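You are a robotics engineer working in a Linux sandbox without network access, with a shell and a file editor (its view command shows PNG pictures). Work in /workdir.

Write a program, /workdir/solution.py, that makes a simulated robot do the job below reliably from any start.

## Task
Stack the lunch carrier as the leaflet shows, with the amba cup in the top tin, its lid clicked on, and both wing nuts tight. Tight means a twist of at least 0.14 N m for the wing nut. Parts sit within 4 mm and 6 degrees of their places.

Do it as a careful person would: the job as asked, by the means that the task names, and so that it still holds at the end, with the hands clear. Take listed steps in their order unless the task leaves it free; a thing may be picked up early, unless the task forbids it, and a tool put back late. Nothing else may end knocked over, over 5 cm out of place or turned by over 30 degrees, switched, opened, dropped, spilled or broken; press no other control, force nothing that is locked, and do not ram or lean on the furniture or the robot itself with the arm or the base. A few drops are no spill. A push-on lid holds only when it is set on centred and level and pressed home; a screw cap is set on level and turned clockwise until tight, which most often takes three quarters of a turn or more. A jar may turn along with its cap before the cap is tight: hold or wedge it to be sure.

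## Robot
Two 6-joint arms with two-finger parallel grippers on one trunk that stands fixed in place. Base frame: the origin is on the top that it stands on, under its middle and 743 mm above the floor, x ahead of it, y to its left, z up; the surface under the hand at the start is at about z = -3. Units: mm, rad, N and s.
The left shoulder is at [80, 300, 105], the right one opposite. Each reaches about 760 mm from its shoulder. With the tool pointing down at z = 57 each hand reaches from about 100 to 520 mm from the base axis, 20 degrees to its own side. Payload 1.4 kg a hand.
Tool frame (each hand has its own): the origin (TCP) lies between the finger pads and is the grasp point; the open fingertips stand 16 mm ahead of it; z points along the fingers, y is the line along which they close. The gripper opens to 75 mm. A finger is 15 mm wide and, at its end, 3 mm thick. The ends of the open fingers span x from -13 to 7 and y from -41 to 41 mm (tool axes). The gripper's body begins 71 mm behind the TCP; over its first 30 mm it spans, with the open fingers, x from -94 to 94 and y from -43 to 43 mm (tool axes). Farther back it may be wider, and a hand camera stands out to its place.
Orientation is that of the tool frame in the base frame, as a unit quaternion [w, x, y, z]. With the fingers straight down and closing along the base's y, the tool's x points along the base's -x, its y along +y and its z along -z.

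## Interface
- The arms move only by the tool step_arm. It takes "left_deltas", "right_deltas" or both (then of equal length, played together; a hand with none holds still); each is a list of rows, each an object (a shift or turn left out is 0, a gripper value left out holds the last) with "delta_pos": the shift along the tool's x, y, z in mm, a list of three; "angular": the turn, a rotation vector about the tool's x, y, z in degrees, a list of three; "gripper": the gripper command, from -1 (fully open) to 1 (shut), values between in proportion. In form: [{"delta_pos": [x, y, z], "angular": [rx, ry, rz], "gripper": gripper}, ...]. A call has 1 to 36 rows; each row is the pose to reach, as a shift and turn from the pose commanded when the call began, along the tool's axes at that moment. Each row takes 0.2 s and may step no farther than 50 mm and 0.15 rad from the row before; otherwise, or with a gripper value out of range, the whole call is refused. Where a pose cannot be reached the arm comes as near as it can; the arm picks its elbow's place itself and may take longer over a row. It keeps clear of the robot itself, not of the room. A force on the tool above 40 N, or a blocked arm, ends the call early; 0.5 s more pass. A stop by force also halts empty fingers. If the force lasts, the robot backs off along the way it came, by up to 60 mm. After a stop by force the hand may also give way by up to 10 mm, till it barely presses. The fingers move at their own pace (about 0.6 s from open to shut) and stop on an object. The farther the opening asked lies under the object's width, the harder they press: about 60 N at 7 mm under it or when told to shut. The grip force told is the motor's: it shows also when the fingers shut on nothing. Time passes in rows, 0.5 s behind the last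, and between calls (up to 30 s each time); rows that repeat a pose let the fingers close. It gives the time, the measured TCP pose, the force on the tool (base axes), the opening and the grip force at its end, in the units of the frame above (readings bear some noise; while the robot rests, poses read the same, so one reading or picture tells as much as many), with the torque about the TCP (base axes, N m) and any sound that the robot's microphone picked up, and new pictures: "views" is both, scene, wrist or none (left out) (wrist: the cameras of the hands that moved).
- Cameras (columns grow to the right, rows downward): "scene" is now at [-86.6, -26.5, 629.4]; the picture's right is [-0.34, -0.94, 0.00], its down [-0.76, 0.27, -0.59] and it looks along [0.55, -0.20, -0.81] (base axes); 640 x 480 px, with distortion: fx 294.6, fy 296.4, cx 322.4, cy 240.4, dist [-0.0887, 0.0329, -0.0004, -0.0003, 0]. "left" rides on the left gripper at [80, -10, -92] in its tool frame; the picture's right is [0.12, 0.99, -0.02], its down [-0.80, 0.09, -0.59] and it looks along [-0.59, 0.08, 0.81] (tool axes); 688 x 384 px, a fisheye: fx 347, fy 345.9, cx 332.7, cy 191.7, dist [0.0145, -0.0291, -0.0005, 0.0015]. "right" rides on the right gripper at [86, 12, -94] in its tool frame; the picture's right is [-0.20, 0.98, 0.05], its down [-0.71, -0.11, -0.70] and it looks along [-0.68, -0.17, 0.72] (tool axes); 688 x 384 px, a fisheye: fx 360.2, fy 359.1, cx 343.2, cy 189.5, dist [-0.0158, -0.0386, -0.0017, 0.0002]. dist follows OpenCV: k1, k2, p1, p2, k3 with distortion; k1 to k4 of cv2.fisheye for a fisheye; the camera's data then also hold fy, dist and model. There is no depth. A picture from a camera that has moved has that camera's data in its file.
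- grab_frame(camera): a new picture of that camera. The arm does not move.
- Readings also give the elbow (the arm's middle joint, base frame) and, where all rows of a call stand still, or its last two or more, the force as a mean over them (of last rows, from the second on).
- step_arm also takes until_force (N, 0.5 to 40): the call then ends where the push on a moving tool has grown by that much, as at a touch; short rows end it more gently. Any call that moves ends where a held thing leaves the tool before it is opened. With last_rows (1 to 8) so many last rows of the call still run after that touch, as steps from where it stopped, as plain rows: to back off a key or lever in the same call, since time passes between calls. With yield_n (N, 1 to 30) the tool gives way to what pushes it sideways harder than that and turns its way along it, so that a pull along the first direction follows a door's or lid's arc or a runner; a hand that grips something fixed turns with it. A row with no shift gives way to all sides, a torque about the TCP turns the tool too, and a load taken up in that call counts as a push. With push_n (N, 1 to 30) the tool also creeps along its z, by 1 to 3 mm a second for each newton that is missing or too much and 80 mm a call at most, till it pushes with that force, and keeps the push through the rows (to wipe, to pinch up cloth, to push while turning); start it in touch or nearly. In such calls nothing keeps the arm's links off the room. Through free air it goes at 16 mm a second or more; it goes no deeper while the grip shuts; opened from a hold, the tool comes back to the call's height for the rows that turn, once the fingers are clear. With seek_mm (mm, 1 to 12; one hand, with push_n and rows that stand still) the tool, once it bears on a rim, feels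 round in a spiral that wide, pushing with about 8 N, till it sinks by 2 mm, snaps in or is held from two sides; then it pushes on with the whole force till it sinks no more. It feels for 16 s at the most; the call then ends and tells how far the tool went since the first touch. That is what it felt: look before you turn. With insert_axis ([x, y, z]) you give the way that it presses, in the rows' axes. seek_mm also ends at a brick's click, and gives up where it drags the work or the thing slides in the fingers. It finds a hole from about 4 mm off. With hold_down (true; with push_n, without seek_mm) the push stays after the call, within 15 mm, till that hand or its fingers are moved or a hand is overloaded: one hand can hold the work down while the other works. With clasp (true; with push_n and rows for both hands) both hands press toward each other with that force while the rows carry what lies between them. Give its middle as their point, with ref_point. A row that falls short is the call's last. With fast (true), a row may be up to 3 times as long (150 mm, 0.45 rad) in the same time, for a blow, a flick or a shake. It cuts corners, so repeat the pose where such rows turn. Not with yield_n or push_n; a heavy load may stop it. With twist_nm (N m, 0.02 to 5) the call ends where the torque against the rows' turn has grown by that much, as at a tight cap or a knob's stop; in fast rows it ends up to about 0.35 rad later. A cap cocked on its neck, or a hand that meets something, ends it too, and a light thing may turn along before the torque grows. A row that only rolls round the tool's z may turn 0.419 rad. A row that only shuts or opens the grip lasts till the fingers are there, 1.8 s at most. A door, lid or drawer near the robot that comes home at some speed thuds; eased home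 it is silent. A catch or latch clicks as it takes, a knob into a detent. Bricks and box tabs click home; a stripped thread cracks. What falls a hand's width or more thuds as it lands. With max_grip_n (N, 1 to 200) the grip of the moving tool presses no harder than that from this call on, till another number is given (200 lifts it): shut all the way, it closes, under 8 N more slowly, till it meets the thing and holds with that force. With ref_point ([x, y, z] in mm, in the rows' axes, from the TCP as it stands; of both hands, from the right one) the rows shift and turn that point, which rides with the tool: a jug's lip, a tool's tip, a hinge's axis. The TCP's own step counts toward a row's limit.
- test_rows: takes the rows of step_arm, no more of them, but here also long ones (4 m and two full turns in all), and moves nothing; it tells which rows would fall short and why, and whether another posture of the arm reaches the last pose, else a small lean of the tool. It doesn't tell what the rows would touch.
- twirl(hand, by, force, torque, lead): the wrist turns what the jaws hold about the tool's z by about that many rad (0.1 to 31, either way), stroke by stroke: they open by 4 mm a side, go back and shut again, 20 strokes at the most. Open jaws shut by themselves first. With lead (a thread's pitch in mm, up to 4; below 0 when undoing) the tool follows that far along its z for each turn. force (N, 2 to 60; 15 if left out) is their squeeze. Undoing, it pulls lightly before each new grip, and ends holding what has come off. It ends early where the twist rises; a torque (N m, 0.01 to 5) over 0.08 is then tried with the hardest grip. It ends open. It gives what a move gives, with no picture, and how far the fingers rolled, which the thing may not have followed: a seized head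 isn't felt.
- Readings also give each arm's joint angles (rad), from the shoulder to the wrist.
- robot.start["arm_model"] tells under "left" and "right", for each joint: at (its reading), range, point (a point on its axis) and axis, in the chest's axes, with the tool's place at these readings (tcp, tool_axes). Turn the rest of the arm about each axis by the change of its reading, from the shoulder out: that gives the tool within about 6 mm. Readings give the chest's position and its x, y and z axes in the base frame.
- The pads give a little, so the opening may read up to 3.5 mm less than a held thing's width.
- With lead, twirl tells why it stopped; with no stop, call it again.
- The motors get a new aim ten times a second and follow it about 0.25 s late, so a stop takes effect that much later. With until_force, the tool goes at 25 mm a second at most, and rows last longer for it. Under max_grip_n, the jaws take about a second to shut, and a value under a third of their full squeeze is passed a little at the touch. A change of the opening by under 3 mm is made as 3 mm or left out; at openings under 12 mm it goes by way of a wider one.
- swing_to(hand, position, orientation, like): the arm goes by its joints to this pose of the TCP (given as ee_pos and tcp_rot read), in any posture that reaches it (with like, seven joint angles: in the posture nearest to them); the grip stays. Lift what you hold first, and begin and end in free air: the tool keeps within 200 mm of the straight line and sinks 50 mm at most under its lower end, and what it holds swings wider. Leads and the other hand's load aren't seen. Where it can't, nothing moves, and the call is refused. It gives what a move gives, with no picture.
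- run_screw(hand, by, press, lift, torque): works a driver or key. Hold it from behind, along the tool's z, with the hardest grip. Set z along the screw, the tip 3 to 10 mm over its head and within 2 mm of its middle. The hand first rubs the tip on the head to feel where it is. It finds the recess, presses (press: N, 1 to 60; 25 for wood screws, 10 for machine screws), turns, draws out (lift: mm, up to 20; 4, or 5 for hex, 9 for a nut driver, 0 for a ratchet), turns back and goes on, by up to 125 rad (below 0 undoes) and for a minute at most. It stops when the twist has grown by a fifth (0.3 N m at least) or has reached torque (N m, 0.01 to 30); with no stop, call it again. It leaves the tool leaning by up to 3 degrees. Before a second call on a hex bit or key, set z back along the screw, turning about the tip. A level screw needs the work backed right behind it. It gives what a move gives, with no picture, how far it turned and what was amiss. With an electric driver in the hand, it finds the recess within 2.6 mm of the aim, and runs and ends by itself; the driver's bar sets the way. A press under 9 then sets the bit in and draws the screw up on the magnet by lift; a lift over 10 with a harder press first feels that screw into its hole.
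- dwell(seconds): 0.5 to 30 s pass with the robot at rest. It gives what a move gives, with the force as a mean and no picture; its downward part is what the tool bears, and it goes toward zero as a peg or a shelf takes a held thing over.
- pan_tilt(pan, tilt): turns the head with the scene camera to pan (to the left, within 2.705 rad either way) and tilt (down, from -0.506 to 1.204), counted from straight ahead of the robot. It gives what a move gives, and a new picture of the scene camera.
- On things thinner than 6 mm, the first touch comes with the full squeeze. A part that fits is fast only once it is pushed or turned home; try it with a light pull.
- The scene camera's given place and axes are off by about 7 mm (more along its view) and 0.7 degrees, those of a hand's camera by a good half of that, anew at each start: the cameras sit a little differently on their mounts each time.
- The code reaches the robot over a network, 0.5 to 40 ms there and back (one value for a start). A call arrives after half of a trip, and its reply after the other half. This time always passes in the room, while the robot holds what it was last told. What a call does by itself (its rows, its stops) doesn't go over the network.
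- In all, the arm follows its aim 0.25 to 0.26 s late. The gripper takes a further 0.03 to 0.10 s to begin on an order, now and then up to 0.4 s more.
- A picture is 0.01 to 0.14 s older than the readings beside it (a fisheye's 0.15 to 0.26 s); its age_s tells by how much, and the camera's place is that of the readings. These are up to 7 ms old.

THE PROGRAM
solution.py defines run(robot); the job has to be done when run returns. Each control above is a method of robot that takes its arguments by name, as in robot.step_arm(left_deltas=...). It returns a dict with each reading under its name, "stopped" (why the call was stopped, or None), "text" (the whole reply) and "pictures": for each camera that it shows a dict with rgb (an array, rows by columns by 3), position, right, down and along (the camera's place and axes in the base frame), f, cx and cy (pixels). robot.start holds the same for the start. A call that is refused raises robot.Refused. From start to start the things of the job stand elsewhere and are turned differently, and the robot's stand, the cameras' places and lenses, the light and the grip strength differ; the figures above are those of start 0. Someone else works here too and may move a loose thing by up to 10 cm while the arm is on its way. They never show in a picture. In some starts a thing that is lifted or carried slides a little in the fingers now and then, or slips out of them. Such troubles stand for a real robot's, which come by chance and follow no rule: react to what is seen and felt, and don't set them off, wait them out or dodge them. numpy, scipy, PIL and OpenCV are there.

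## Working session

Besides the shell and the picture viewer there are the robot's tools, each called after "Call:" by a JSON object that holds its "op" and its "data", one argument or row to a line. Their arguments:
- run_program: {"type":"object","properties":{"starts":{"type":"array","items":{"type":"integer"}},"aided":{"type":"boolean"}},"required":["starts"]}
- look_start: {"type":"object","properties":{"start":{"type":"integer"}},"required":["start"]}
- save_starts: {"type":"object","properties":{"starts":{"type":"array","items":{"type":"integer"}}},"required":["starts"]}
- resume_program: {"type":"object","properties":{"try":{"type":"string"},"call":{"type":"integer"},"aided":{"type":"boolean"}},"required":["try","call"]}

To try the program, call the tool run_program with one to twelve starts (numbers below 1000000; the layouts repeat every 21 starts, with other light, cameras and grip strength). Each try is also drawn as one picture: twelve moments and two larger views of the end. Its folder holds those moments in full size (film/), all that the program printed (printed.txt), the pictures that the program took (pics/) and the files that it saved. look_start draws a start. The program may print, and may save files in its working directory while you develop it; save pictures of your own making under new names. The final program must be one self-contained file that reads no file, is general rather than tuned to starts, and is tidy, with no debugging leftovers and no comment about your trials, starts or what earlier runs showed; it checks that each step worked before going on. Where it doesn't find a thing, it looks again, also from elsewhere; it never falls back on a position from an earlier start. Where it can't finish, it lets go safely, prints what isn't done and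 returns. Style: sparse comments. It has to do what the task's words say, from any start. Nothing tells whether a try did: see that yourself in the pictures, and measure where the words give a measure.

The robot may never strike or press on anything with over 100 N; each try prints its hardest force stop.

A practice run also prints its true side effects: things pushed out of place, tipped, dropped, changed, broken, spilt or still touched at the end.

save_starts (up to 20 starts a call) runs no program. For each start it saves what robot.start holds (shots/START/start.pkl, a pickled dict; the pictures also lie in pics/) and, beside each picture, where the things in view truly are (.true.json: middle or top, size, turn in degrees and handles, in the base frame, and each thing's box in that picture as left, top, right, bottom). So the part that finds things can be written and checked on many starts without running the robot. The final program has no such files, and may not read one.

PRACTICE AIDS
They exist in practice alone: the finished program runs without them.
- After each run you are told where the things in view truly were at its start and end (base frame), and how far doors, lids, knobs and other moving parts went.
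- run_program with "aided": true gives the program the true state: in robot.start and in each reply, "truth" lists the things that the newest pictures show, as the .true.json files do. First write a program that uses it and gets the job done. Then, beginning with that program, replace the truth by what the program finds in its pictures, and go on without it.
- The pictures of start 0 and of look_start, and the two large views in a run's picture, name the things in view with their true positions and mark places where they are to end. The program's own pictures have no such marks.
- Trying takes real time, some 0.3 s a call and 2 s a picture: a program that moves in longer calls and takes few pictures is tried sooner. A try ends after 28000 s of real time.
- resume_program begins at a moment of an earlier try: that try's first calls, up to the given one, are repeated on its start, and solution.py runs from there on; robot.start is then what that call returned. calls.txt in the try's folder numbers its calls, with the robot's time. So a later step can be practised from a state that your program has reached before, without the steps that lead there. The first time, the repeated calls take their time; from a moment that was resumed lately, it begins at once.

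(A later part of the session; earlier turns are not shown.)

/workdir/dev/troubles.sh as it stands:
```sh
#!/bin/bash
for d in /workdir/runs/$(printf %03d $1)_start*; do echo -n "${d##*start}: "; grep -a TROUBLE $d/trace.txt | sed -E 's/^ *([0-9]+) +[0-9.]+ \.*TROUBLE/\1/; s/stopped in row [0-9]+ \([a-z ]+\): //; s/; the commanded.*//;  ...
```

```bash
cd /workdir; cat src/0_head.py src/3_parts.py src/4_world.py
```

```text
"""Stacks the lunch carrier with two soft arms, guided by the head and hand cameras."""
import base64
import lzma
from collections import namedtuple
from contextlib import contextmanager, suppress
from functools import partial

import numpy as np
from scipy.ndimage import maximum_filter
from scipy.spatial import cKDTree
from scipy.spatial.transform import Rotation

# The parts, in mm at scale 1, with the origin in the middle of the underside

NUTS = ("nut", "second nut")
SMALL = NUTS + ("cap",)
ROD_X, ROD_TOP, PLATE_TOP = 67.0, 220.7, 6.0
TIN_RADIUS, TIN_HEIGHT, TIN_PITCH, EAR_Z, EAR_HALF = 54.7, 45.6, 42.0, 32.7, 3.2
GRIP_Z, WING_Z = 43.0, 15.0


def ring(radius, z, count=72):
    return rot(2, np.linspace(0, 2 * np.pi, count))[..., 0] * radius + UP * z


def pair(label, x, y, z):
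    return [(label, (x, y, z)), (label, (-x, -y, z))]


def solid(radius, low, high, x=0.0, y=0.0, half=(0.0, 0.0), hollow=False):
    """An upright prism over a rectangle with rounded corners, or only its wall."""
    return x, y, (low + high) / 2, *half, (high - low) / 2, radius, hollow


class Part:
    def __init__(self, marks, lines, solids, mass=0.0, rest=np.eye(4)):
        self.marks, self.lines, self.solids, self.mass, self.rest = marks, lines, np.array(solids, float), mass, rest
        shell = []
        for x, y, z, a, b, c, radius, _ in self.solids:
            outline = ring(1.0, 0, 25 if radius > 50 else 13 if max(a, b, radius) > 15 else 5)[1:]
            outline = outline * radius + np.sign(outline.round(3)) * (a, b, 0) + (x, y, z)
            shell += [outline + UP * dz for dz in np.linspace(-c, c, int(c / 15) + 2)]
        self.shell = np.unique(np.concatenate(shell).round(2), axis=0)

    def distance(self, points):
        s = self.solids
        off = np.abs(points[..., None, :] - s[:, :3]) - s[:, 3:6]
        across = np.hypot(np.maximum(off[..., 0], 0), np.maximum(off[..., 1], 0)) - s[:, 6]
        across = np.where(s[:, 7] > 0, np.abs(across) - 1.5, across)
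        outside = np.hypot(np.maximum(across, 0), np.maximum(off[..., 2], 0))
        return (outside + np.minimum(np.maximum(across, off[..., 2]), 0)).min(-1)


def tin(colour, food_top, extra=()):
    ears = [solid(11.5, EAR_Z - EAR_HALF, EAR_Z + EAR_HALF, x) for x in (ROD_X, -ROD_X)]
    return Part([(colour, (0, 0, TIN_HEIGHT)), *pair("ear", ROD_X, 0, EAR_Z), *extra],
                [("rim", ring(TIN_RADIUS, TIN_HEIGHT))],
                [solid(TIN_RADIUS, 0, 46, hollow=True), solid(TIN_RADIUS, 0, food_top), *ears], 0.4)


NUT = Part([("nut", (0, 0, 8)), ("hub", (0, 0, 0)), *pair("wing", 12, 0, WING_Z)], [],
           [solid(6.5, 0, 10), solid(1.7, 5, 18.4, half=(14, 0))], rest=pose((0, 8, 6.5), rot(0, np.pi / 2)))
PARTS = {
    "frame": Part([("frame", (0, 0, PLATE_TOP)), *pair("tip", ROD_X, 0, ROD_TOP), *pair("foot", ROD_X, 0, PLATE_TOP)],
                  [("plate", ring(59.7, PLATE_TOP - 0.3)),
                   *[("rod", np.linspace((x, 0, 9), (x, 0, ROD_TOP - 2), 50)) for x in (ROD_X, -ROD_X)]],
                  [solid(60, 0, PLATE_TOP), solid(11, 0, PLATE_TOP, half=(ROD_X, 0)),
                   solid(2.8, 0, ROD_TOP, ROD_X), solid(2.8, 0, ROD_TOP, -ROD_X)], 0.4),
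    "red": tin("red", 29), "green": tin("green", 29), "blue": tin("blue", 29),
    "cream": tin("cream", 14, [("well", (0, 0, 14))]),
    "cup": Part([("cup", (0, 0, 27))], [("cuprim", ring(20.2, 27, 48))], [solid(21, 0, 27)], 0.04),
    "cap": Part([("cap", (0, 0, 9.4))], [("capedge", ring(24.3, 9.2, 48))], [solid(24.5, 0, 9.4)]),
    "lid": Part([("knob", (0, 0, 30))], [("plate", ring(56, 4.6))],
                [solid(56, 0, 7), solid(36, 0, 13), solid(13, 0, 30)], 0.12),
    "handle": Part([("grip", (0, 0, GRIP_Z)), *pair("eye", ROD_X, 0, 3.2), *pair("gripend", 0, 32, GRIP_Z)], [],
                   [solid(11, 0, 6, half=(ROD_X, 0)), solid(7, 0, 6, half=(0, 41)), solid(3, 0, 46, y=42),
                    solid(3, 0, 46, y=-42), solid(8, 35, 51, half=(0, 26))], 0.1),
    NUTS[0]: NUT, NUTS[1]: NUT,
    "block": Part(pair("block", 44, 0, 16), [], [solid(4, 0, 22, half=(52, 18)), solid(4, 0, 45, half=(52, 9))]),
}

# What is where: one Kalman filter over the arms' errors, the cameras' mounts and the parts

def spread(mm, rad):
    return np.r_[np.broadcast_to(mm, 3), np.broadcast_to(rad, 3)]


def on_table(mm, rad):
    return spread((mm, mm, 0.2), (0.003, 0.003, rad))


class World:
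    ARM_PRIOR = {
        "offset": ((0, 8, 4, 0, 0, 0), (7, 14, 13, 45, 40, 40)),
        "flex": ((0, 0.6, 0.3, 6, 17, 10), (0.1, 0.8, 1.5, 5, 7, 10)),
        "play": ((2.3, 0.8, 0.6, 1.3, 1.5, 1.7), (1, 0.8, 0.8, 1, 1, 1.2)),
        "drift": (0, (2, 2, 2, 4, 4, 4)),
    }
    PLAY = 0.004

    def __init__(self, start):
        self.detect = Detector()
        self.lens = {name: Lens(picture) for name, picture in start["pictures"].items()}
        self.q = {hand: read_joints(hand, start) for hand in SIDE}
        self.gap = {hand: start[hand + "_finger_gap"] for hand in SIDE}
        self.slack = {hand: np.zeros(6) for hand in SIDE}
        self.mount = {hand: inv(fk(hand, self.q[hand])) @ camera_pose(start["pictures"][hand]) for hand in SIDE}
        self.head = camera_pose(start["pictures"]["scene"])
        self.parent, self.local, self.board_points = {}, {}, np.zeros((0, 3))
        blocks = {"scale": (0.97, [0.035]), "table": (-4, [5]),
                  "head": (0, spread(6, 0.012)), "shake": (0, spread(1, 0.003))}
        for hand in SIDE:
            blocks[hand, "mount"] = 0, spread((3, 3, 6), 0.007)
            blocks[hand, "base"] = 0, spread(20, (0.012, 0.025, 0.002))
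            for name, (mean, sigma) in self.ARM_PRIOR.items():
                blocks[hand, name] = np.multiply(mean, 1e-3), np.multiply(sigma, 1e-3)
        blocks.update({name: (0, np.ones(6)) for name in PARTS})
        ends = np.cumsum([len(sigma) for _, sigma in blocks.values()])
        self.slot = {name: slice(end - len(block[1]), end) for (name, block), end in zip(blocks.items(), ends)}
        self.x = np.concatenate([np.broadcast_to(mean, len(sigma)) for mean, sigma in blocks.values()])
        self.cov = np.diag(np.concatenate([sigma for _, sigma in blocks.values()]) ** 2)
        for hand in SIDE:
            self.trust_reading(hand)

    def trust_reading(self, hand):
        """Low in front of its shoulder a hand is within millimetres of its reading, whatever the joints' errors."""
        spots = np.array([(300, 300, 30), (500, 300, 30), (400, 100, 30), (400, 500, 30)]) * (1, SIDE[hand], 1)
        tries = np.vstack([self.x, self.x + 1e-5 * np.eye(len(self.x))])
        miss = (self.tool(hand, ik(hand, pose(spots, DOWN)), tries[:, None])[..., :3, 3] - spots).reshape(len(tries), -1)
        jac = (miss[1:] - miss[0]).T / 1e-5
        gain = self.cov @ jac.T @ np.linalg.inv(jac @ self.cov @ jac.T + np.diag(np.square([2.5] * 6 + [15, 30, 3] * 2)))
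        self.x, self.cov = self.x - gain @ miss[0], self.cov - gain @ jac @ self.cov

    @property
    def scale(self):
        return self.x[self.slot["scale"]][0]

    @property
    def table(self):
        return self.x[self.slot["table"]][0]

    def held(self, hand):
        return next((name for name, parent in self.parent.items() if parent == hand), None)

    def load(self, hand):
        name = self.held(hand)
        return (PARTS[name].mass, apply(self.local[name], 20 * UP)) if name else (0.0, UP)

    def joint_error(self, hand, q, x=None):
        x = self.x if x is None else x
        offset, flex, play, drift = (x[..., self.slot[hand, name]] for name in self.ARM_PRIOR)
        return offset + flex * sum(gravity(hand, q, self.load(hand))) + play * self.slack[hand] + drift

    def stand(self, hand, x=None):
        """How the whole arm lies off its supposed place."""
        x = self.x if x is None else x
        return shifted(pose(arm_base(hand)), x[..., self.slot[hand, "base"]]) @ pose(-arm_base(hand))

    def tool(self, hand, q, x=None):
        return self.stand(hand, x) @ fk(hand, q + self.joint_error(hand, q, x))

    def joints(self, hand, tool):
        """The readings at which the tool truly stands at these poses."""
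        q = ik(hand, inv(self.stand(hand)) @ tool)
        return q - self.joint_error(hand, q)

    def jacobian(self, hand, point):
        q = self.q[hand]
        return jacobian(hand, q + self.joint_error(hand, q), apply(inv(self.stand(hand)), point))

    def pose(self, name, x=None):
        x = self.x if x is None else x
        if name == "table":
            return raised(x[..., self.slot[name]][..., 0])
        if name in SIDE:
            return self.tool(name, self.q[name], x)
        return self.pose(self.parent[name], x) @ shifted(self.local[name], x[..., self.slot[name]])

    def relative(self, name, to):
        return inv(self.pose(to)) @ self.pose(name)

    def camera(self, name, x=None):
        x = self.x if x is None else x
        if name == "scene":
            return self.head @ shifted(pose(), x[..., self.slot["head"]] + x[..., self.slot["shake"]])
        return self.pose(name, x) @ self.mount[name] @ shifted(pose(), x[..., self.slot[name, "mount"]])

    def fade(self, block, keep, sigma):
        slot = self.slot[block]
        self.x[slot] *= keep
        self.cov[slot] *= np.reshape(keep, (-1, 1))
        self.cov[:, slot] *= keep
        self.cov[slot, slot] += np.diag(np.square(sigma))

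    def put(self, name, parent, local, sigma):
        self.parent[name], self.local[name] = parent, local
        self.fade(name, 0.0, sigma)

    def attach(self, name, parent, sigma):
        self.put(name, parent, self.relative(name, parent), sigma)

    def thread(self, name):
        """Take the nut to sit square on its rod, at about the height and turn believed."""
        nut = self.relative(name, "frame")
        place = pose((np.sign(nut[0, 3]) * ROD_X * self.scale, 0, nut[2, 3]), rot(2, bearing(nut[:3, 0])))
        self.put(name, "frame", place, spread((0.2, 0.2, 1), (0.01, 0.01, 0.3)))

    def on_cap(self, point):
        return self.parent.get("cap") == "table" and norm(point[:2] - self.pose("cap")[:2, 3]) < 29

    def lay(self, name, place, yaw, mm, rad):
        """Take the part to rest on the table, or a nut on the cap."""
        height = 9 * self.scale if name in NUTS and self.on_cap(place) else 0
        local = pose((*place[:2], height), rot(2, yaw)) @ PARTS[name].rest
        sigma = on_table(mm, rad) + (spread((0, 0, 3), (0.1, 0.1, 0)) if name in NUTS + ("block",) else 0)
        self.put(name, "table", local, sigma)
        if not height and any(self.gap_between(name, other) < 2 for other in self.parent
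                              if other != name and self.parent[other] == "table"):
            self.doubt(name, spread((0, 0, 12), (0.25, 0.25, 0)))

    def gap_between(self, name, other):
        return PARTS[other].distance(apply(self.relative(name, other), PARTS[name].shell * self.scale) / self.scale).min()

    def settle(self, name, mm, rad):
        flat = self.pose(name) @ inv(PARTS[name].rest)
        self.lay(name, flat[:3, 3], bearing(flat[:3, 0]), mm, rad)

    @contextmanager
    def supposing(self):
        saved = self.x.copy(), self.cov.copy(), dict(self.parent), dict(self.local)
        yield
        self.x, self.cov, self.parent, self.local = saved

    def doubt(self, name, sigma):
        self.fade(name, 1.0, sigma)

    def doubt_height(self, name, mm):
        step = np.r_[self.pose(self.parent[name])[2, :3] * mm, 0, 0, 0]
        self.cov[self.slot[name], self.slot[name]] += np.outer(step, step)

    def forget(self, name):
        self.parent.pop(name, None)

    def read(self, reply):
        for hand in SIDE:
            q = read_joints(hand, reply)
            step, self.q[hand], self.gap[hand] = q - self.q[hand], q, reply[hand + "_finger_gap"]
            self.slack[hand] = np.clip(self.slack[hand] - step / self.PLAY, -1, 1)
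            keep = np.exp(-np.abs(step) / 0.6 - min(norm(step) * 5, 0.06))
            self.fade((hand, "drift"), keep, np.multiply(self.ARM_PRIOR["drift"][1], 1e-3) * np.sqrt(1 - keep ** 2))

    def model(self):
        """Owner, class, place and outline number of everything that a picture may show."""
        rows = []
        for hand in SIDE:
            rows += [(hand, "finger", (1, s * (self.gap[hand] / 2 + 1.3), 15.5), -1) for s in (1, -1)]
        for name in self.parent:
            rows += [(name, label, point, -1) for label, point in PARTS[name].marks]
            for label, line in PARTS[name].lines:
                rows += [(name, label, point, len(rows)) for point in line]
        owner, label, place, outline = zip(*rows)
        return np.array(owner), np.array([CLASSES.index(c) for c in label]), np.array(place), np.array(outline)

    def project(self, camera, owner, place, x):
        """Pixels, their derivatives by the state, pixels per mm, and which lie ahead of the camera."""
        tries = np.vstack([x, x + 1e-5 * np.eye(len(x))])
        view, points = inv(self.camera(camera, tries)), np.zeros((len(tries), len(place), 3))
        for name in set(owner.tolist()):
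            size = 1.0 if name in SIDE else tries[:, self.slot["scale"], None]
            points[:, owner == name] = apply(view @ self.pose(name, tries), place[owner == name] * size)
        lens, at = self.lens[camera], points[0]
        pixel = lens.pixel(at)
        slope = np.stack([lens.pixel(at + d) - pixel for d in 1e-3 * np.eye(3)], -1) / 1e-3
        jac = slope @ (points[1:] - at).transpose(1, 2, 0) / 1e-5
        return pixel, jac, lens.focal[0] / norm(at), lens.shows(at, -60)

    def drop_ray(self, camera, pixel, height):
        eye = self.camera(camera)
        ray = self.lens[camera].ray(pixel) @ eye[:3, :3].T
        return eye[:3, 3] + ray * (self.table + height * self.scale - eye[2, 3]) / np.minimum(ray[..., 2:], -1e-3)

    def match_points(self, camera, found):
        """Pair key points with detections, the surest first; also the state that they suggest."""
        owner, label, place, outline = self.model()
        marks = np.nonzero(outline < 0)[0]
        pixel, jac, zoom, ahead = self.project(camera, owner[marks], place[marks], self.x)
        i, j = np.nonzero((label[marks, None] == found[:, 0]) & ahead[:, None])
        shift, cov, pairs = np.zeros(len(self.x)), self.cov, []
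        while len(i):
            miss = found[j, 1:3] - pixel[i] - jac[i] @ shift
            noise = 2 * point_noise(found[j], zoom[i])[:, None, None] ** 2 * np.eye(2)
            scatter = ((jac.reshape(-1, len(shift)) @ cov).reshape(jac.shape) @ jac.swapaxes(1, 2))[i] + noise
            far = (miss * np.linalg.solve(scatter, miss[..., None])[..., 0]).sum(-1)
            like = found[j, 3] ** 2 * (1 + far / 8) ** -5 / np.sqrt(np.linalg.det(scatter))
            share = like / (np.bincount(i, like)[i] + np.bincount(j, like)[j] - like + 2e-5)
            best = np.argmax(np.where(far < 20, share, 0))
            if far[best] >= 20 or share[best] < 0.55:
                break
            gain = cov @ jac[i[best]].T @ np.linalg.inv(scatter[best])
            shift, cov = shift + gain @ miss[best], cov - gain @ jac[i[best]] @ cov
            pairs.append((marks[i[best]], j[best]))
            rest = (i != i[best]) & (j != j[best])
            i, j = i[rest], j[rest]
        return np.array(pairs, int).reshape(-1, 2), self.x + shift, cov

    def reconsider(self, camera, found):
        """Allow that an arm, a held part or the frame has jumped, if that explains the picture clearly better."""
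        def explained():
            return found[self.match_points(camera, found)[0][:, 1], 3].sum()

        suspects = [(name, spread(8, 0.25)) for name, parent in self.parent.items() if parent in SIDE]
        suspects += [((camera, "drift"), np.full(6, 0.02))] * (camera in SIDE)
        suspects += [("frame", on_table(40, 0.3))] * ("frame" in self.parent.values())
        best = explained() + 1.5, None
        for suspect in suspects:
            if best[0] < found[found[:, 0] < len(POINT_CLASSES), 3].sum():
                with self.supposing():
                    self.doubt(*suspect)
                    best = max(best, (explained(), suspect), key=lambda pair: pair[0])
        if best[1]:
            self.doubt(*best[1])

    def fit_loose(self, name, camera, found, score, spot):
        """How well the key points and the outline fit the part with its first mark at the spot, and its place and turn."""
        part, lens, view = PARTS[name], self.lens[camera], inv(self.camera(camera))
        zoom = lens.focal[0] / norm(apply(view, spot))
        labels = np.array([CLASSES.index(label) for label, _ in part.marks])
        shape = apply(part.rest, [point for _, point in part.marks]) * self.scale
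        yaws = np.arange(0, 2 * np.pi, 0.07)
        places = pose(spot) @ spun(yaws) @ pose(-shape[0])
        miss = norm(lens.pixel(apply(view @ places, shape))[:, :, None] - found[:, 1:3])
        slop = 1.5 + (2 + 0.06 * norm(shape - shape[0])[:, None]) * zoom
        fit = (np.exp(-(miss / slop) ** 2 / 2) * score * (labels[:, None] == found[:, 0])).max(-1).sum(-1)
        best, outline = fit.argmax(), 0.0
        for label, line in part.lines[:1]:
            edge = found[found[:, 0] == CLASSES.index(label), 1:3]
            miss = norm(lens.pixel(apply(view @ places[best], line * self.scale))[:, None] - edge)
            outline = min(2 * (miss < 2.5 + 3 * zoom).any(-1).mean(), 1)
        return fit[best], outline, places[best, :3, 3], yaws[best]

    def plausible(self, name, spot, eye):
        """Whether the part could lie at this spot and be seen there."""
        way = (eye - spot) / norm(eye - spot)
        if name in NUTS and "block" in self.parent:
            if PARTS["block"].distance(apply(inv(self.pose("block")), np.linspace(spot, spot + 80 * way, 20))).min() < -3:
                return False
        strayed = name in self.parent and norm(spot - self.pose(name)[:3, 3]) > 150
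        return on_the_bench(spot) and way[2] > 0.3 and not strayed

    def discover(self, camera, found):
        """Put loose parts where the picture shows them, if that explains it clearly better."""
        pairs = self.match_points(camera, found)[0]
        taken = np.full(len(found), "", object)
        taken[pairs[:, 1]] = self.model()[0][pairs[:, 0]]
        for name in sorted(PARTS, key=self.parent.__contains__):
            if self.parent.get(name, "table") != "table" or name in self.parent.values():
                continue
            (label, mark), known = PARTS[name].marks[0], name in self.parent
            score = found[:, 3] * ((taken == "") | (taken == name))
            best = score[taken == name].sum() + 0.45, None
            for row in np.nonzero((found[:, 0] == CLASSES.index(label)) & (score > 0))[0]:
                spot = self.drop_ray(camera, found[row, 1:3], apply(PARTS[name].rest, mark)[2])
                if self.plausible(name, spot, self.camera(camera)[:3, 3]):
                    fit, outline, place, yaw = self.fit_loose(name, camera, found, score, spot)
                    merit = fit + outline * (not known)
                    if merit > best[0] and fit + outline > 1.2 * (known or score[row] < 0.45):
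                        best = merit, (row, place, yaw, fit - score[row] > 0.25)
            if best[1]:
                row, place, yaw, turned = best[1]
                self.lay(name, place, yaw, 15, 0.2 if turned else 0.9)
                taken[row] = name

    def see(self, camera, picture):
        """Fit the state to a picture. Gives how much of each part was recognised."""
        found = self.detect(picture["rgb"], camera in SIDE)
        if camera == "scene":
            self.head = camera_pose(picture)
            self.fade("shake", 0.0, spread(1, 0.003))
        self.reconsider(camera, found)
        self.discover(camera, found)
        pairs, x, cov = self.match_points(camera, found)
        owner, label, place, outline = self.model()
        i, j = pairs.T
        edge = found[(found[:, 0] >= len(POINT_CLASSES)) & (found[:, 0] != CLASSES.index("board"))]
        edge = edge[::len(edge) // 500 + 1]
        for _ in range(5):
            pixel, jac, zoom, ahead = self.project(camera, owner, place, x)
            sigma = point_noise(found[j], zoom[i])
            miss = found[j, 1:3] - pixel[i]
            trust = 1 / (1 + (norm(miss) / sigma) ** 2 / 6)
            k, e, normal = match_outlines(edge, pixel, label, outline, ahead)
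            gap = ((edge[e, 1:3] - pixel[k]) * normal).sum(-1)
            across = (normal[:, None] @ jac[k])[:, 0]
            blur = point_noise(edge[e], zoom[k]) ** 2
            close = np.exp(-gap ** 2 / (12 * blur + 12 * ((across @ cov) * across).sum(-1)))
            count = np.bincount(outline[k], close, len(owner))[outline[k]]
            rows = np.vstack([jac[i].reshape(-1, len(x)), across])
            weight = np.r_[np.repeat(trust / sigma ** 2, 2), close / blur * count / (30 + count ** 2 / 12)]
            cov = np.linalg.solve(np.eye(len(x)) + self.cov @ (rows.T * weight) @ rows, self.cov)
            x = self.x + cov @ (rows.T * weight) @ (np.r_[miss.ravel(), gap] + rows @ (x - self.x))
        self.x, self.cov = x, (cov + cov.T) / 2
        if camera == "scene":
            foot = self.drop_ray(camera, found[found[:, 0] == CLASSES.index("board"), 1:3], 0)
            self.board_points = np.vstack([self.board_points, foot[on_the_bench(foot)]])
        return {name: (trust * found[j, 3])[owner[i] == name].sum() + min(close[owner[k] == name].sum() / 25, 2)
                for name in PARTS}


def on_the_bench(point):
    return (np.abs(point[..., 0] - 350) < 480) & (np.abs(point[..., 1]) < 860)


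def point_noise(found, zoom):
    return np.sqrt(0.1 + found[:, 4] ** 2 + (0.3 * zoom) ** 2)


def match_outlines(edge, pixel, label, outline, ahead):
    """The nearest outline piece of its class for each edge point: piece, point and the piece's normal."""
    pieces = np.nonzero((outline[:-1] >= 0) & (outline[:-1] == outline[1:]) & ahead[:-1] & ahead[1:])[0]
    middle = (pixel[pieces] + pixel[pieces + 1]) / 2
    far, nearest = cKDTree(np.c_[label[pieces] * 1e3, middle]).query(edge[:, :3] * (1e3, 1, 1))
    points = np.nonzero(far < 40)[0]
    pieces = pieces[nearest[points]]
    along = pixel[pieces + 1] - pixel[pieces]
    return pieces, points, along[:, ::-1] * (1, -1) / (norm(along)[:, None] + 1e-9)
```

```bash
cd /workdir; ls /tmp/data/QUICK; pgrep -af 'train.py|janitor|label'; cat /tmp/data/label34.log; ls runs | tail -2; cat solution.py; ls -la dev/sol.py src/
```

```text
/tmp/data/QUICK
18117 /bin/bash ./janitor.sh
034.123 630 kept 366 bad 24
035_start2
035_start3
import sys
sys.path.insert(0,'/workdir/dev')
from e8 import run
-rw-r--r-- 1 agent agent 410053 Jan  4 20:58 dev/sol.py

src/:
total 128
drwxr-xr-x  2 agent agent  4096 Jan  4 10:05 .
drwxr-xr-x 10 agent agent  4096 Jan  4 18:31 ..
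-rw-r--r--  1 agent agent   368 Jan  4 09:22 0_head.py
-rw-r--r--  1 agent agent  6323 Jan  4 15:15 1_kin.py
-rw-r--r--  1 agent agent  5787 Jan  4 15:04 2_vision.py
-rw-r--r--  1 agent agent  3759 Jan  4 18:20 3_parts.py
-rw-r--r--  1 agent agent 18317 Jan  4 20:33 4_world.py
-rw-r--r--  1 agent agent 12302 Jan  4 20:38 5_plan.py
-rw-r--r--  1 agent agent  9324 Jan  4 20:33 6_rig.py
-rw-r--r--  1 agent agent  3058 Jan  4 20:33 7_grips.py
-rw-r--r--  1 agent agent 18158 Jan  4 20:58 8_handling.py
-rw-r--r--  1 agent agent 21546 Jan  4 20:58 9_job.py
```

Call:
{"op": "run_program", "data": {
  "starts": [209,203,207,195,193,199,198,200,201,202,204,190],
  "aided": true
}}

```text
start 209: the program ran to its end; ended at 979 s after 788 calls; force stops 0; side effects: none; picture: runs/036_start209/film.png
truly, at the start (base frame, mm): carrier frame middle [297.0, 29.0, 103.0], turned -166.0 degrees; red stew tin middle [174.0, -153.0, 21.0], turned -90.0 degrees; green dolma tin middle [263.0, 227.0, 21.0], turned -123.0 degrees; blue rice tin middle [455.0, -236.0, 21.0], turned -138.0 degrees; cream salad tin middle [497.0, 347.0, 21.0], turned 8.0 degrees; amba cup middle [176.0, -343.0, 12.0], turned 80.0 degrees; steel carrier lid middle [458.0, 149.0, 13.0], turned 57.0 degrees; carrier handle middle [223.0, 397.0, 23.0], turned 27.0 degrees; yellow cup lid middle [550.0, -351.0, 3.0], turned -74.0 degrees; wing nut middle [301.0, -312.0, 5.0], turned 34.0 degrees; wing nut middle [405.0, -95.0, 5.0], turned 82.0 degrees; peg block middle [442.0, -371.0, 20.0], turned -103.0 degrees; lunch carrier leaflet middle [656.0, -24.0, 121.0], turned -89.0 degrees
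truly, at the end (base frame, mm): carrier frame middle [311.0, 20.0, 103.0], turned -93.0 degrees; red stew tin middle [312.0, 19.0, 26.0], turned -93.0 degrees; green dolma tin middle [312.0, 19.0, 66.0], turned -93.0 degrees; blue rice tin middle [312.0, 20.0, 105.0], turned -93.0 degrees; cream salad tin middle [312.0, 20.0, 145.0], turned -93.0 degrees; steel carrier lid middle [312.0, 19.0, 175.0], turned 91.0 degrees; carrier handle middle [311.0, 20.0, 213.0], turned -93.0 degrees; wing nut middle [315.0, 84.0, 209.0], turned 98.0 degrees; wing nut middle [308.0, -44.0, 209.0], turned 115.0 degrees; peg block middle [442.0, -371.0, 20.0], turned -103.0 degrees
survey30 fr65 re136 gr214 bl277 cr336 cu407 ca470 li510 ha591! nu653 se782 calls 788 cpu 166 real 1635

start 203: the program ran to its end; ended at 951 s after 795 calls; force stops 0; side effects: none; picture: runs/036_start203/film.png
truly, at the start (base frame, mm): carrier frame middle [257.0, 142.0, 103.0], turned 9.0 degrees; red stew tin middle [197.0, -30.0, 20.0], turned -162.0 degrees; green dolma tin middle [238.0, 342.0, 20.0], turned 136.0 degrees; blue rice tin middle [461.0, 62.0, 20.0], turned 152.0 degrees; cream salad tin middle [633.0, 530.0, 20.0], turned 62.0 degrees; amba cup middle [449.0, -54.0, 11.0], turned -116.0 degrees; steel carrier lid middle [511.0, 259.0, 13.0], turned -88.0 degrees; carrier handle middle [392.0, 617.0, 23.0], turned 13.0 degrees; yellow cup lid middle [269.0, -151.0, 3.0], turned -19.0 degrees; wing nut middle [284.0, -315.0, 5.0], turned -125.0 degrees; wing nut middle [273.0, -172.0, 14.0], turned -78.0 degrees; peg block middle [348.0, -266.0, 9.0], turned -45.0 degrees; lunch carrier leaflet middle [680.0, 66.0, 135.0], turned -98.0 degrees
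truly, at the end (base frame, mm): carrier frame middle [322.0, 47.0, 103.0], turned -84.0 degrees; red stew tin middle [323.0, 48.0, 26.0], turned -84.0 degrees; green dolma tin middle [323.0, 47.0, 66.0], turned 96.0 degrees; blue rice tin middle [323.0, 46.0, 106.0], turned 96.0 degrees; cream salad tin middle [321.0, 47.0, 145.0], turned -84.0 degrees; steel carrier lid middle [322.0, 47.0, 176.0], turned -97.0 degrees; carrier handle middle [323.0, 48.0, 214.0], turned -83.0 degrees; wing nut middle [316.0, 111.0, 210.0], turned 179.0 degrees; wing nut middle [329.0, -17.0, 210.0], turned -163.0 degrees; peg block middle [348.0, -266.0, 9.0], turned -45.0 degrees; myrtle sprig middle [185.0, -878.0, 103.0], turned -101.0 degrees
survey30 fr137! re205 gr277 bl338 cr411 cu455 ca555 li603 ha672! nu723 se789 calls 795 cpu 162 real 1566

start 207: the program ran to its end; ended at 1228 s after 938 calls; force stops 0; side effects: none; picture: runs/036_start207/film.png
truly, at the start (base frame, mm): carrier frame middle [379.0, -228.0, 112.0], turned -107.0 degrees; red stew tin middle [441.0, 173.0, 23.0], turned -149.0 degrees; green dolma tin middle [415.0, -15.0, 23.0], turned -32.0 degrees; blue rice tin middle [131.0, 121.0, 23.0], turned 107.0 degrees; cream salad tin middle [192.0, -61.0, 23.0], turned 132.0 degrees; amba cup middle [154.0, -652.0, 13.0], turned -72.0 degrees; steel carrier lid middle [203.0, -498.0, 15.0], turned 169.0 degrees; carrier handle middle [414.0, -480.0, 26.0], turned 104.0 degrees; yellow cup lid middle [298.0, -619.0, 4.0], turned 39.0 degrees; wing nut middle [544.0, -589.0, 6.0], turned -69.0 degrees; wing nut middle [505.0, -666.0, 6.0], turned 79.0 degrees; peg block middle [425.0, -653.0, 22.0], turned -106.0 degrees
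truly, at the end (base frame, mm): carrier frame middle [274.0, 52.0, 112.0], turned -93.0 degrees; red stew tin middle [275.0, 51.0, 29.0], turned 87.0 degrees; green dolma tin middle [275.0, 52.0, 72.0], turned -93.0 degrees; blue rice tin middle [275.0, 53.0, 115.0], turned 86.0 degrees; cream salad tin middle [275.0, 51.0, 158.0], turned 86.0 degrees; steel carrier lid middle [274.0, 52.0, 191.0], turned -141.0 degrees; carrier handle middle [273.0, 52.0, 232.0], turned 87.0 degrees; wing nut middle [279.0, 121.0, 227.0], turned 98.0 degrees; wing nut middle [270.0, -18.0, 227.0], turned 108.0 degrees; peg block middle [425.0, -653.0, 22.0], turned -106.0 degrees
survey101 second nut fr142! re226 gr306 bl372 cr565! cu610 ca670 li711 ha761 nu841 se932 calls 938 cpu 207 real 1867

start 195: the program ran to its end; ended at 948 s after 708 calls; force stops 0; side effects: none; picture: runs/036_start195/film.png
truly, at the start (base frame, mm): carrier frame middle [284.0, 301.0, 94.0], turned 162.0 degrees; red stew tin middle [419.0, 96.0, 12.0], turned -89.0 degrees; green dolma tin middle [183.0, 516.0, 12.0], turned -126.0 degrees; blue rice tin middle [421.0, 759.0, 12.0], turned -166.0 degrees; cream salad tin middle [408.0, 503.0, 12.0], turned -103.0 degrees; amba cup middle [101.0, -155.0, 3.0], turned 60.0 degrees; steel carrier lid middle [169.0, 713.0, 5.0], turned 174.0 degrees; carrier handle middle [145.0, 65.0, 14.0], turned 166.0 degrees; yellow cup lid middle [289.0, -226.0, -5.0], turned -63.0 degrees; wing nut middle [356.0, -45.0, -3.0], turned -118.0 degrees; wing nut middle [422.0, -182.0, -3.0], turned 79.0 degrees; lunch carrier leaflet middle [630.0, 357.0, 120.0], turned -88.0 degrees; peg block middle [474.0, -73.0, 11.0], turned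 -63.0 degrees
truly, at the end (base frame, mm): carrier frame middle [265.0, -17.0, 94.0], turned 93.0 degrees; red stew tin middle [264.0, -16.0, 18.0], turned -86.0 degrees; green dolma tin middle [266.0, -17.0, 57.0], turned 94.0 degrees; blue rice tin middle [266.0, -17.0, 97.0], turned 94.0 degrees; cream salad tin middle [265.0, -17.0, 136.0], turned 93.0 degrees; steel carrier lid middle [264.0, -17.0, 166.0], turned -48.0 degrees; carrier handle middle [266.0, -17.0, 204.0], turned 93.0 degrees; wing nut middle [261.0, 47.0, 202.0], turned -19.0 degrees; wing nut middle [269.0, -81.0, 202.0], turned 163.0 degrees; myrtle sprig middle [321.0, -746.0, 98.0], turned -91.0 degrees; red candle middle [171.0, -742.0, 48.0], turned -91.0 degrees; myrtle sprig middle [319.0, -830.0, 98.0], turned -91.0 degrees; red candle middle [170.0, -799.0, 48.0], turned -91.0 degrees; candle block middle [319.0, -830.0, 16.0], turned -91.0 degrees; candle block middle [169.0, -828.0, 6.0], turned -91.0 degrees; lunch carrier leaflet middle [630.0, 357.0, 120.0], turned -88.0 degrees
survey30 fr100 re167 gr233 bl296 cr363 cu409 ca487 li529 ha587 nu638 se702 calls 708 cpu 193 real 1610

start 193: the program ran to its end; ended at 1160 s after 771 calls; force stops 0; side effects: none; picture: runs/036_start193/film.png
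truly, at the start (base frame, mm): carrier frame middle [243.0, 218.0, 98.0], turned -26.0 degrees; red stew tin middle [672.0, 532.0, 14.0], turned -119.0 degrees; green dolma tin middle [520.0, 343.0, 14.0], turned 128.0 degrees; blue rice tin middle [170.0, -13.0, 14.0], turned -148.0 degrees; cream salad tin middle [413.0, -9.0, 14.0], turned -107.0 degrees; amba cup middle [87.0, -165.0, 5.0], turned -62.0 degrees; steel carrier lid middle [401.0, 709.0, 6.0], turned 1.0 degrees; carrier handle middle [337.0, 514.0, 16.0], turned 99.0 degrees; yellow cup lid middle [284.0, -120.0, -4.0], turned -102.0 degrees; wing nut middle [334.0, -278.0, -2.0], turned 161.0 degrees; wing nut middle [255.0, -240.0, -2.0], turned 175.0 degrees; peg block middle [449.0, -218.0, 13.0], turned -151.0 degrees
truly, at the end (base frame, mm): carrier frame middle [281.0, 159.0, 98.0], turned 141.0 degrees; red stew tin middle [672.0, 532.0, 14.0], turned -119.0 degrees; green dolma tin middle [167.0, 223.0, 14.0], turned 160.0 degrees; blue rice tin middle [366.0, 62.0, 14.0], turned -57.0 degrees; cream salad tin middle [367.0, 64.0, 54.0], turned -56.0 degrees; amba cup middle [368.0, 64.0, 52.0], turned 37.0 degrees; steel carrier lid middle [401.0, 709.0, 6.0], turned 1.0 degrees; carrier handle middle [347.0, 525.0, 16.0], turned 111.0 degrees; yellow cup lid middle [284.0, -120.0, -4.0], turned -102.0 degrees; myrtle sprig middle [134.0, -801.0, 101.0], turned -104.0 degrees; myrtle sprig middle [113.0, -884.0, 101.0], turned -104.0 degrees; candle block middle [113.0, -884.0, 17.0], turned -104.0 degrees; candle block middle [-32.0, -848.0, 7.0], turned -104.0 degrees; yellow candle middle [-39.0, -875.0, 47.0], turned -104.0 degrees; thick white candle middle [94.0, -962.0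, 62.0], turned -104.0 degrees; yellow candle middle [-53.0, -928.0, 47.0], turned -104.0 degrees
survey30 fr64 re137 gr342!!! bl400 cr471   File "/workdir/dev/sol.py", line 1956, in locate
  File "/workdir/dev/h.py", line 56, in g
  File "/workdir/dev/sol.py", line 1270, in search
sol.Trouble: the cup is nowhere to be seen
calls 771 cpu 173 real 1670

start 199: the program ran to its end; ended at 641 s after 619 calls; force stops 0; side effects: tiffin frame is still touched; tiffin cup lid is still touched; picture: runs/036_start199/film.png
truly, at the start (base frame, mm): carrier frame middle [248.0, 143.0, 104.0], turned 61.0 degrees; red stew tin middle [203.0, 373.0, 21.0], turned -82.0 degrees; green dolma tin middle [379.0, 405.0, 21.0], turned -101.0 degrees; blue rice tin middle [396.0, -18.0, 21.0], turned 130.0 degrees; cream salad tin middle [123.0, -59.0, 21.0], turned -87.0 degrees; amba cup middle [295.0, -200.0, 12.0], turned 105.0 degrees; steel carrier lid middle [30.0, 512.0, 13.0], turned -2.0 degrees; carrier handle middle [311.0, 597.0, 23.0], turned -57.0 degrees; yellow cup lid middle [378.0, -329.0, 3.0], turned -159.0 degrees; wing nut middle [300.0, -261.0, 5.0], turned -38.0 degrees; wing nut middle [425.0, -118.0, 5.0], turned -176.0 degrees; peg block middle [429.0, -181.0, 9.0], turned -37.0 degrees; lunch carrier leaflet middle [572.0, 226.0, 142.0], turned -89.0 degrees
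truly, at the end (base frame, mm): carrier frame middle [274.0, 42.0, 104.0], turned 80.0 degrees; red stew tin middle [275.0, 42.0, 26.0], turned 80.0 degrees; green dolma tin middle [274.0, 41.0, 67.0], turned -100.0 degrees; blue rice tin middle [274.0, 41.0, 107.0], turned 81.0 degrees; cream salad tin middle [275.0, 42.0, 147.0], turned -100.0 degrees; amba cup middle [274.0, 42.0, 144.0], turned 156.0 degrees; steel carrier lid middle [30.0, 512.0, 13.0], turned -2.0 degrees; carrier handle middle [311.0, 597.0, 23.0], turned -57.0 degrees; yellow cup lid middle [272.0, 23.0, 173.0], turned -99.0 degrees; wing nut middle [300.0, -261.0, 5.0], turned -38.0 degrees; wing nut middle [425.0, -118.0, 5.0], turned -176.0 degrees; peg block middle [429.0, -181.0, 9.0], turned -37.0 degrees; lunch carrier leaflet middle [572.0, 226.0, 142.0], turned -89.0 degrees
survey30 fr69! re139 gr209 bl272 cr356 cu404   File "/workdir/dev/sol.py", line 1931, in recover
  File "/workdir/dev/h.py", line 56, in g
  File "/workdir/dev/sol.py", line 1543, in put_aside
sol.Trouble: no room to put the cap aside
calls 619 cpu 107 real 1308

start 198: the program ran to its end; ended at 995 s after 848 calls; force stops 0; side effects: none; picture: runs/036_start198/film.png
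truly, at the start (base frame, mm): carrier frame middle [353.0, -223.0, 101.0], turned 172.0 degrees; red stew tin middle [413.0, -51.0, 17.0], turned -95.0 degrees; green dolma tin middle [139.0, -121.0, 17.0], turned 3.0 degrees; blue rice tin middle [190.0, 79.0, 17.0], turned 176.0 degrees; cream salad tin middle [396.0, -399.0, 17.0], turned -75.0 degrees; amba cup middle [308.0, -502.0, 8.0], turned 100.0 degrees; steel carrier lid middle [204.0, -374.0, 10.0], turned -128.0 degrees; carrier handle middle [537.0, 180.0, 20.0], turned 79.0 degrees; yellow cup lid middle [181.0, -592.0, 0.0], turned -2.0 degrees; wing nut middle [216.0, -598.0, 2.0], turned -1.0 degrees; wing nut middle [471.0, -541.0, 2.0], turned 15.0 degrees; peg block middle [344.0, -626.0, 6.0], turned -109.0 degrees
truly, at the end (base frame, mm): carrier frame middle [359.0, 80.0, 101.0], turned -93.0 degrees; red stew tin middle [359.0, 79.0, 23.0], turned -93.0 degrees; green dolma tin middle [359.0, 80.0, 63.0], turned 86.0 degrees; blue rice tin middle [360.0, 79.0, 104.0], turned 87.0 degrees; cream salad tin middle [358.0, 80.0, 144.0], turned 87.0 degrees; steel carrier lid middle [358.0, 82.0, 175.0], turned -15.0 degrees; carrier handle middle [359.0, 79.0, 213.0], turned 88.0 degrees; wing nut middle [355.0, 15.0, 209.0], turned 175.0 degrees; wing nut middle [362.0, 145.0, 209.0], turned 93.0 degrees; peg block middle [344.0, -626.0, 6.0], turned -109.0 degrees; lunch carrier leaflet middle [615.0, -279.0, 132.0], turned -94.0 degrees
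survey30 fr65 re142 gr228 bl317! cr441 cu481 ca553 li598 ha648 nu750 se842 calls 848 cpu 161 real 1726

start 200: the program ran to its end; ended at 1140 s after 954 calls; force stops 0; side effects: none; picture: runs/036_start200/film.png
truly, at the start (base frame, mm): carrier frame middle [349.0, -30.0, 98.0], turned 86.0 degrees; red stew tin middle [382.0, -327.0, 13.0], turned -72.0 degrees; green dolma tin middle [122.0, 139.0, 13.0], turned 2.0 degrees; blue rice tin middle [473.0, 108.0, 13.0], turned -86.0 degrees; cream salad tin middle [300.0, 454.0, 13.0], turned -62.0 degrees; amba cup middle [203.0, -335.0, 4.0], turned -98.0 degrees; steel carrier lid middle [481.0, -141.0, 6.0], turned -111.0 degrees; carrier handle middle [312.0, 280.0, 16.0], turned 20.0 degrees; yellow cup lid middle [451.0, -547.0, -4.0], turned -27.0 degrees; wing nut middle [322.0, -182.0, -2.0], turned 63.0 degrees; wing nut middle [269.0, -429.0, -2.0], turned 46.0 degrees; peg block middle [559.0, -332.0, 2.0], turned -40.0 degrees; lunch carrier leaflet middle [668.0, -17.0, 115.0], turned -77.0 degrees
truly, at the end (base frame, mm): carrier frame middle [350.0, -42.0, 98.0], turned 80.0 degrees; red stew tin middle [349.0, -42.0, 19.0], turned 80.0 degrees; green dolma tin middle [350.0, -43.0, 60.0], turned -99.0 degrees; blue rice tin middle [350.0, -42.0, 100.0], turned -99.0 degrees; cream salad tin middle [349.0, -42.0, 141.0], turned -99.0 degrees; steel carrier lid middle [349.0, -40.0, 172.0], turned -78.0 degrees; carrier handle middle [349.0, -41.0, 211.0], turned 80.0 degrees; wing nut middle [361.0, 23.0, 207.0], turned 91.0 degrees; peg block middle [559.0, -332.0, 2.0], turned -40.0 degrees
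survey30 fr31 re101 gr172 bl244 cr313 cu357 ca412 li455 ha508 nu883!! se948 calls 954 cpu 192 real 1954

start 201: the program ran to its end; ended at 871 s after 746 calls; force stops 0; side effects: none; picture: runs/036_start201/film.png
truly, at the start (base frame, mm): carrier frame middle [346.0, 189.0, 94.0], turned 6.0 degrees; red stew tin middle [401.0, -82.0, 13.0], turned -92.0 degrees; green dolma tin middle [361.0, 562.0, 13.0], turned 163.0 degrees; blue rice tin middle [195.0, -9.0, 13.0], turned -176.0 degrees; cream salad tin middle [489.0, 332.0, 13.0], turned -108.0 degrees; amba cup middle [215.0, -211.0, 4.0], turned -74.0 degrees; steel carrier lid middle [192.0, 389.0, 6.0], turned -87.0 degrees; carrier handle middle [577.0, 555.0, 15.0], turned 18.0 degrees; yellow cup lid middle [568.0, -276.0, -4.0], turned 16.0 degrees; wing nut middle [433.0, -341.0, -2.0], turned -18.0 degrees; wing nut middle [325.0, -302.0, -2.0], turned 134.0 degrees; peg block middle [466.0, -220.0, 2.0], turned -76.0 degrees; lunch carrier leaflet middle [620.0, -24.0, 115.0], turned -94.0 degrees
truly, at the end (base frame, mm): carrier frame middle [329.0, 62.0, 94.0], turned -95.0 degrees; red stew tin middle [330.0, 62.0, 19.0], turned -95.0 degrees; green dolma tin middle [330.0, 62.0, 58.0], turned 85.0 degrees; blue rice tin middle [329.0, 62.0, 97.0], turned -94.0 degrees; cream salad tin middle [330.0, 62.0, 136.0], turned -95.0 degrees; steel carrier lid middle [329.0, 62.0, 165.0], turned -75.0 degrees; carrier handle middle [329.0, 61.0, 203.0], turned -94.0 degrees; wing nut middle [335.0, 125.0, 200.0], turned 92.0 degrees; wing nut middle [324.0, -1.0, 200.0], turned 117.0 degrees; peg block middle [466.0, -220.0, 2.0], turned -76.0 degrees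; myrtle sprig middle [236.0, -885.0, 93.0], turned -98.0 degrees
survey30 fr65 re147 gr221 bl281 cr354 cu396 ca464 li503 ha557 nu621 se740 calls 746 cpu 139 real 1536

start 202: the program ran to its end; ended at 814 s after 673 calls; force stops 0; side effects: none; picture: runs/036_start202/film.png
truly, at the start (base frame, mm): carrier frame middle [320.0, 50.0, 101.0], turned 157.0 degrees; red stew tin middle [364.0, -203.0, 16.0], turned -93.0 degrees; green dolma tin middle [587.0, 304.0, 16.0], turned -174.0 degrees; blue rice tin middle [234.0, -188.0, 16.0], turned -92.0 degrees; cream salad tin middle [335.0, 232.0, 16.0], turned -5.0 degrees; amba cup middle [250.0, -418.0, 7.0], turned 146.0 degrees; steel carrier lid middle [103.0, 137.0, 8.0], turned 170.0 degrees; carrier handle middle [391.0, 372.0, 19.0], turned -80.0 degrees; yellow cup lid middle [149.0, -127.0, -2.0], turned 71.0 degrees; wing nut middle [458.0, -106.0, 0.0], turned -178.0 degrees; wing nut middle [382.0, -95.0, 0.0], turned 134.0 degrees; peg block middle [364.0, -447.0, 4.0], turned -118.0 degrees; lunch carrier leaflet middle [610.0, -91.0, 123.0], turned -104.0 degrees
truly, at the end (base frame, mm): carrier frame middle [312.0, 26.0, 101.0], turned 96.0 degrees; red stew tin middle [311.0, 25.0, 22.0], turned -84.0 degrees; green dolma tin middle [313.0, 26.0, 63.0], turned 96.0 degrees; blue rice tin middle [313.0, 25.0, 104.0], turned -84.0 degrees; cream salad tin middle [312.0, 25.0, 144.0], turned -85.0 degrees; steel carrier lid middle [313.0, 26.0, 176.0], turned 98.0 degrees; carrier handle middle [311.0, 26.0, 215.0], turned -84.0 degrees; wing nut middle [319.0, -40.0, 211.0], turned 126.0 degrees; wing nut middle [305.0, 91.0, 211.0], turned 104.0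 degrees; peg block middle [364.0, -447.0, 4.0], turned -118.0 degrees
survey30 fr66 re134 gr203 bl263 cr337 cu383 ca451 li505 ha556 nu611 se667 calls 673 cpu 126 real 1375

start 204: the program ran to its end; ended at 910 s after 727 calls; force stops 0; side effects: none; picture: runs/036_start204/film.png
truly, at the start (base frame, mm): carrier frame middle [449.0, -158.0, 101.0], turned 10.0 degrees; red stew tin middle [213.0, -80.0, 15.0], turned -25.0 degrees; green dolma tin middle [258.0, 201.0, 15.0], turned 78.0 degrees; blue rice tin middle [227.0, -492.0, 15.0], turned -120.0 degrees; cream salad tin middle [458.0, 62.0, 15.0], turned 97.0 degrees; amba cup middle [240.0, -244.0, 5.0], turned -151.0 degrees; steel carrier lid middle [468.0, 263.0, 7.0], turned 148.0 degrees; carrier handle middle [484.0, -387.0, 17.0], turned -93.0 degrees; yellow cup lid middle [379.0, -561.0, -3.0], turned -28.0 degrees; wing nut middle [521.0, -246.0, -2.0], turned -11.0 degrees; wing nut middle [483.0, -608.0, -2.0], turned -131.0 degrees; peg block middle [566.0, -525.0, 14.0], turned -91.0 degrees; lunch carrier leaflet middle [647.0, -53.0, 126.0], turned -86.0 degrees
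truly, at the end (base frame, mm): carrier frame middle [338.0, 6.0, 101.0], turned 91.0 degrees; red stew tin middle [337.0, 7.0, 21.0], turned -89.0 degrees; green dolma tin middle [338.0, 6.0, 62.0], turned 92.0 degrees; blue rice tin middle [338.0, 6.0, 104.0], turned -89.0 degrees; cream salad tin middle [337.0, 6.0, 145.0], turned 91.0 degrees; steel carrier lid middle [338.0, 6.0, 177.0], turned 80.0 degrees; carrier handle middle [338.0, 7.0, 217.0], turned -90.0 degrees; wing nut middle [339.0, -61.0, 215.0], turned 104.0 degrees; wing nut middle [336.0, 74.0, 215.0], turned 100.0 degrees; peg block middle [566.0, -525.0, 14.0], turned -91.0 degrees
survey30 fr69 re144 gr213 bl273 cr363! cu405 ca462 li517! ha574 nu660 se721 calls 727 cpu 138 real 1524

start 190: the program ran to its end; ended at 978 s after 828 calls; force stops 0; side effects: none; picture: runs/036_start190/film.png
truly, at the start (base frame, mm): carrier frame middle [230.0, -228.0, 99.0], turned -165.0 degrees; red stew tin middle [410.0, -407.0, 16.0], turned -77.0 degrees; green dolma tin middle [440.0, 159.0, 16.0], turned 100.0 degrees; blue rice tin middle [49.0, -480.0, 16.0], turned -28.0 degrees; cream salad tin middle [400.0, -140.0, 16.0], turned -89.0 degrees; amba cup middle [277.0, -595.0, 7.0], turned -152.0 degrees; steel carrier lid middle [166.0, 159.0, 9.0], turned -73.0 degrees; carrier handle middle [155.0, -21.0, 19.0], turned 158.0 degrees; yellow cup lid middle [444.0, -263.0, -1.0], turned 157.0 degrees; wing nut middle [262.0, -498.0, 1.0], turned -154.0 degrees; wing nut middle [312.0, -692.0, 1.0], turned -94.0 degrees; lunch carrier leaflet middle [610.0, -185.0, 123.0], turned -98.0 degrees; peg block middle [443.0, -631.0, 5.0], turned -105.0 degrees
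truly, at the end (base frame, mm): carrier frame middle [317.0, 18.0, 99.0], turned -88.0 degrees; red stew tin middle [318.0, 19.0, 22.0], turned 92.0 degrees; green dolma tin middle [317.0, 18.0, 62.0], turned 91.0 degrees; blue rice tin middle [317.0, 19.0, 102.0], turned 92.0 degrees; cream salad tin middle [316.0, 19.0, 142.0], turned -88.0 degrees; steel carrier lid middle [315.0, 19.0, 172.0], turned -62.0 degrees; carrier handle middle [317.0, 18.0, 211.0], turned -89.0 degrees; wing nut middle [315.0, 83.0, 207.0], turned 102.0 degrees; wing nut middle [320.0, -46.0, 207.0], turned -168.0 degrees; peg block middle [443.0, -631.0, 5.0], turned -105.0 degrees
survey30 fr65 re168! gr252 bl330 cr431 cu477 ca536 li579 ha633 nu767 se822 calls 828 cpu 146 real 1622
```

```bash
cd /workdir/dev; ./troubles.sh 36 | cut -c1-170; cat tr.sh brief.sh st.sh
```

```text
190: 85 fingers missed red;
193: 142 green is not to be seen;152 there is no way to move green;259 green does not sit in its place;421 no place to look from;422 no place to look from;513 cup does no
195: 644 no free way for left arm;
198: 248 fingers missed blue;
199: 63 frame is not to be seen;377 no place to look from;431 no place to look from;611 cap does not come over its place;613 no room to put cap aside;614 no room to put c
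200: 701 nut does not go on;807 nut does not come over its place;
201: 
202: 454 arm would meet robot;455 arm would meet robot;
203: 60 frame does not come down on table;619 held thing left tool;
204: 296 held thing left tool;467 lid moved;
207: 62 no place to look from;101 second nut is nowhere to be seen;136 frame is not to be seen;494 cream does not sit in its place;631 no place to look from;816 no place 
209: 339 arm would meet robot;340 arm would meet robot;530 held thing left tool;
#!/bin/bash
# tr.sh run[.start] [from call] [to call]
d=$(ls -d /workdir/runs/* | tail -1); r=${1%%.*}; s=${1#*.}; [ "$s" = "$1" ] && s='*'; [ -n "$1" ] && [ "$1" != - ] && d=$(ls -d {/workdir/runs,/tmp/data/fake}/$(printf %03d $r)_start$s 2>/dev/null | head -1)
awk -v a=${2:-0} -v b=${3:-99999} '$1>=a && $1<=b' $d/trace.txt | sed -E 's/^ *([0-9]+) +[0-9.]+ /\1/; s/\[ +/[/g; s/([0-9]\.?) +/\1 /g; s/([0-9])\. /\1 /g; s/\.\]/]/g' | cut -c1-${W:-170}
#!/bin/bash
W=${W:-110} /workdir/dev/tr.sh "$@" | grep -av "every row is\|reaches\|let_go\|persist\|locate\|slide\|nudge\|gaze\|\.see \|sweep\|best_turn\|-> [TAf]\|free_places\|CHECKP\|close_in\|withdraw\|face \|\.jaws\|/-\?137 rest" | sed -E 's/^([0-9]+) ?\.*/\1 /; s/ A\([0-9, ]*\)//g; s/ fn//; s/ \{\}//' | tr '\n' ';'; echo
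#!/bin/bash
# st.sh run from to : compact trace with errors
W=400 /workdir/dev/tr.sh "$@" | grep -av "every row is\|reaches\|let_go\|persist\|-> True\|-> fn\|CHECKP" | sed -E 's/(see [a-z]+).*\|/\1/; s/ \[[0-9. ]* 0 0 0 ?\]$//; s/^([0-9]+)\.*/\1 /; s/ learn=True//; s/(nudge [a-z]+ \[[^]]*\]).*/\1/; s/ left/ L/; s/ right/ R/' | cut -c1-${W:-90} | tr '\n' ';'; echo
```

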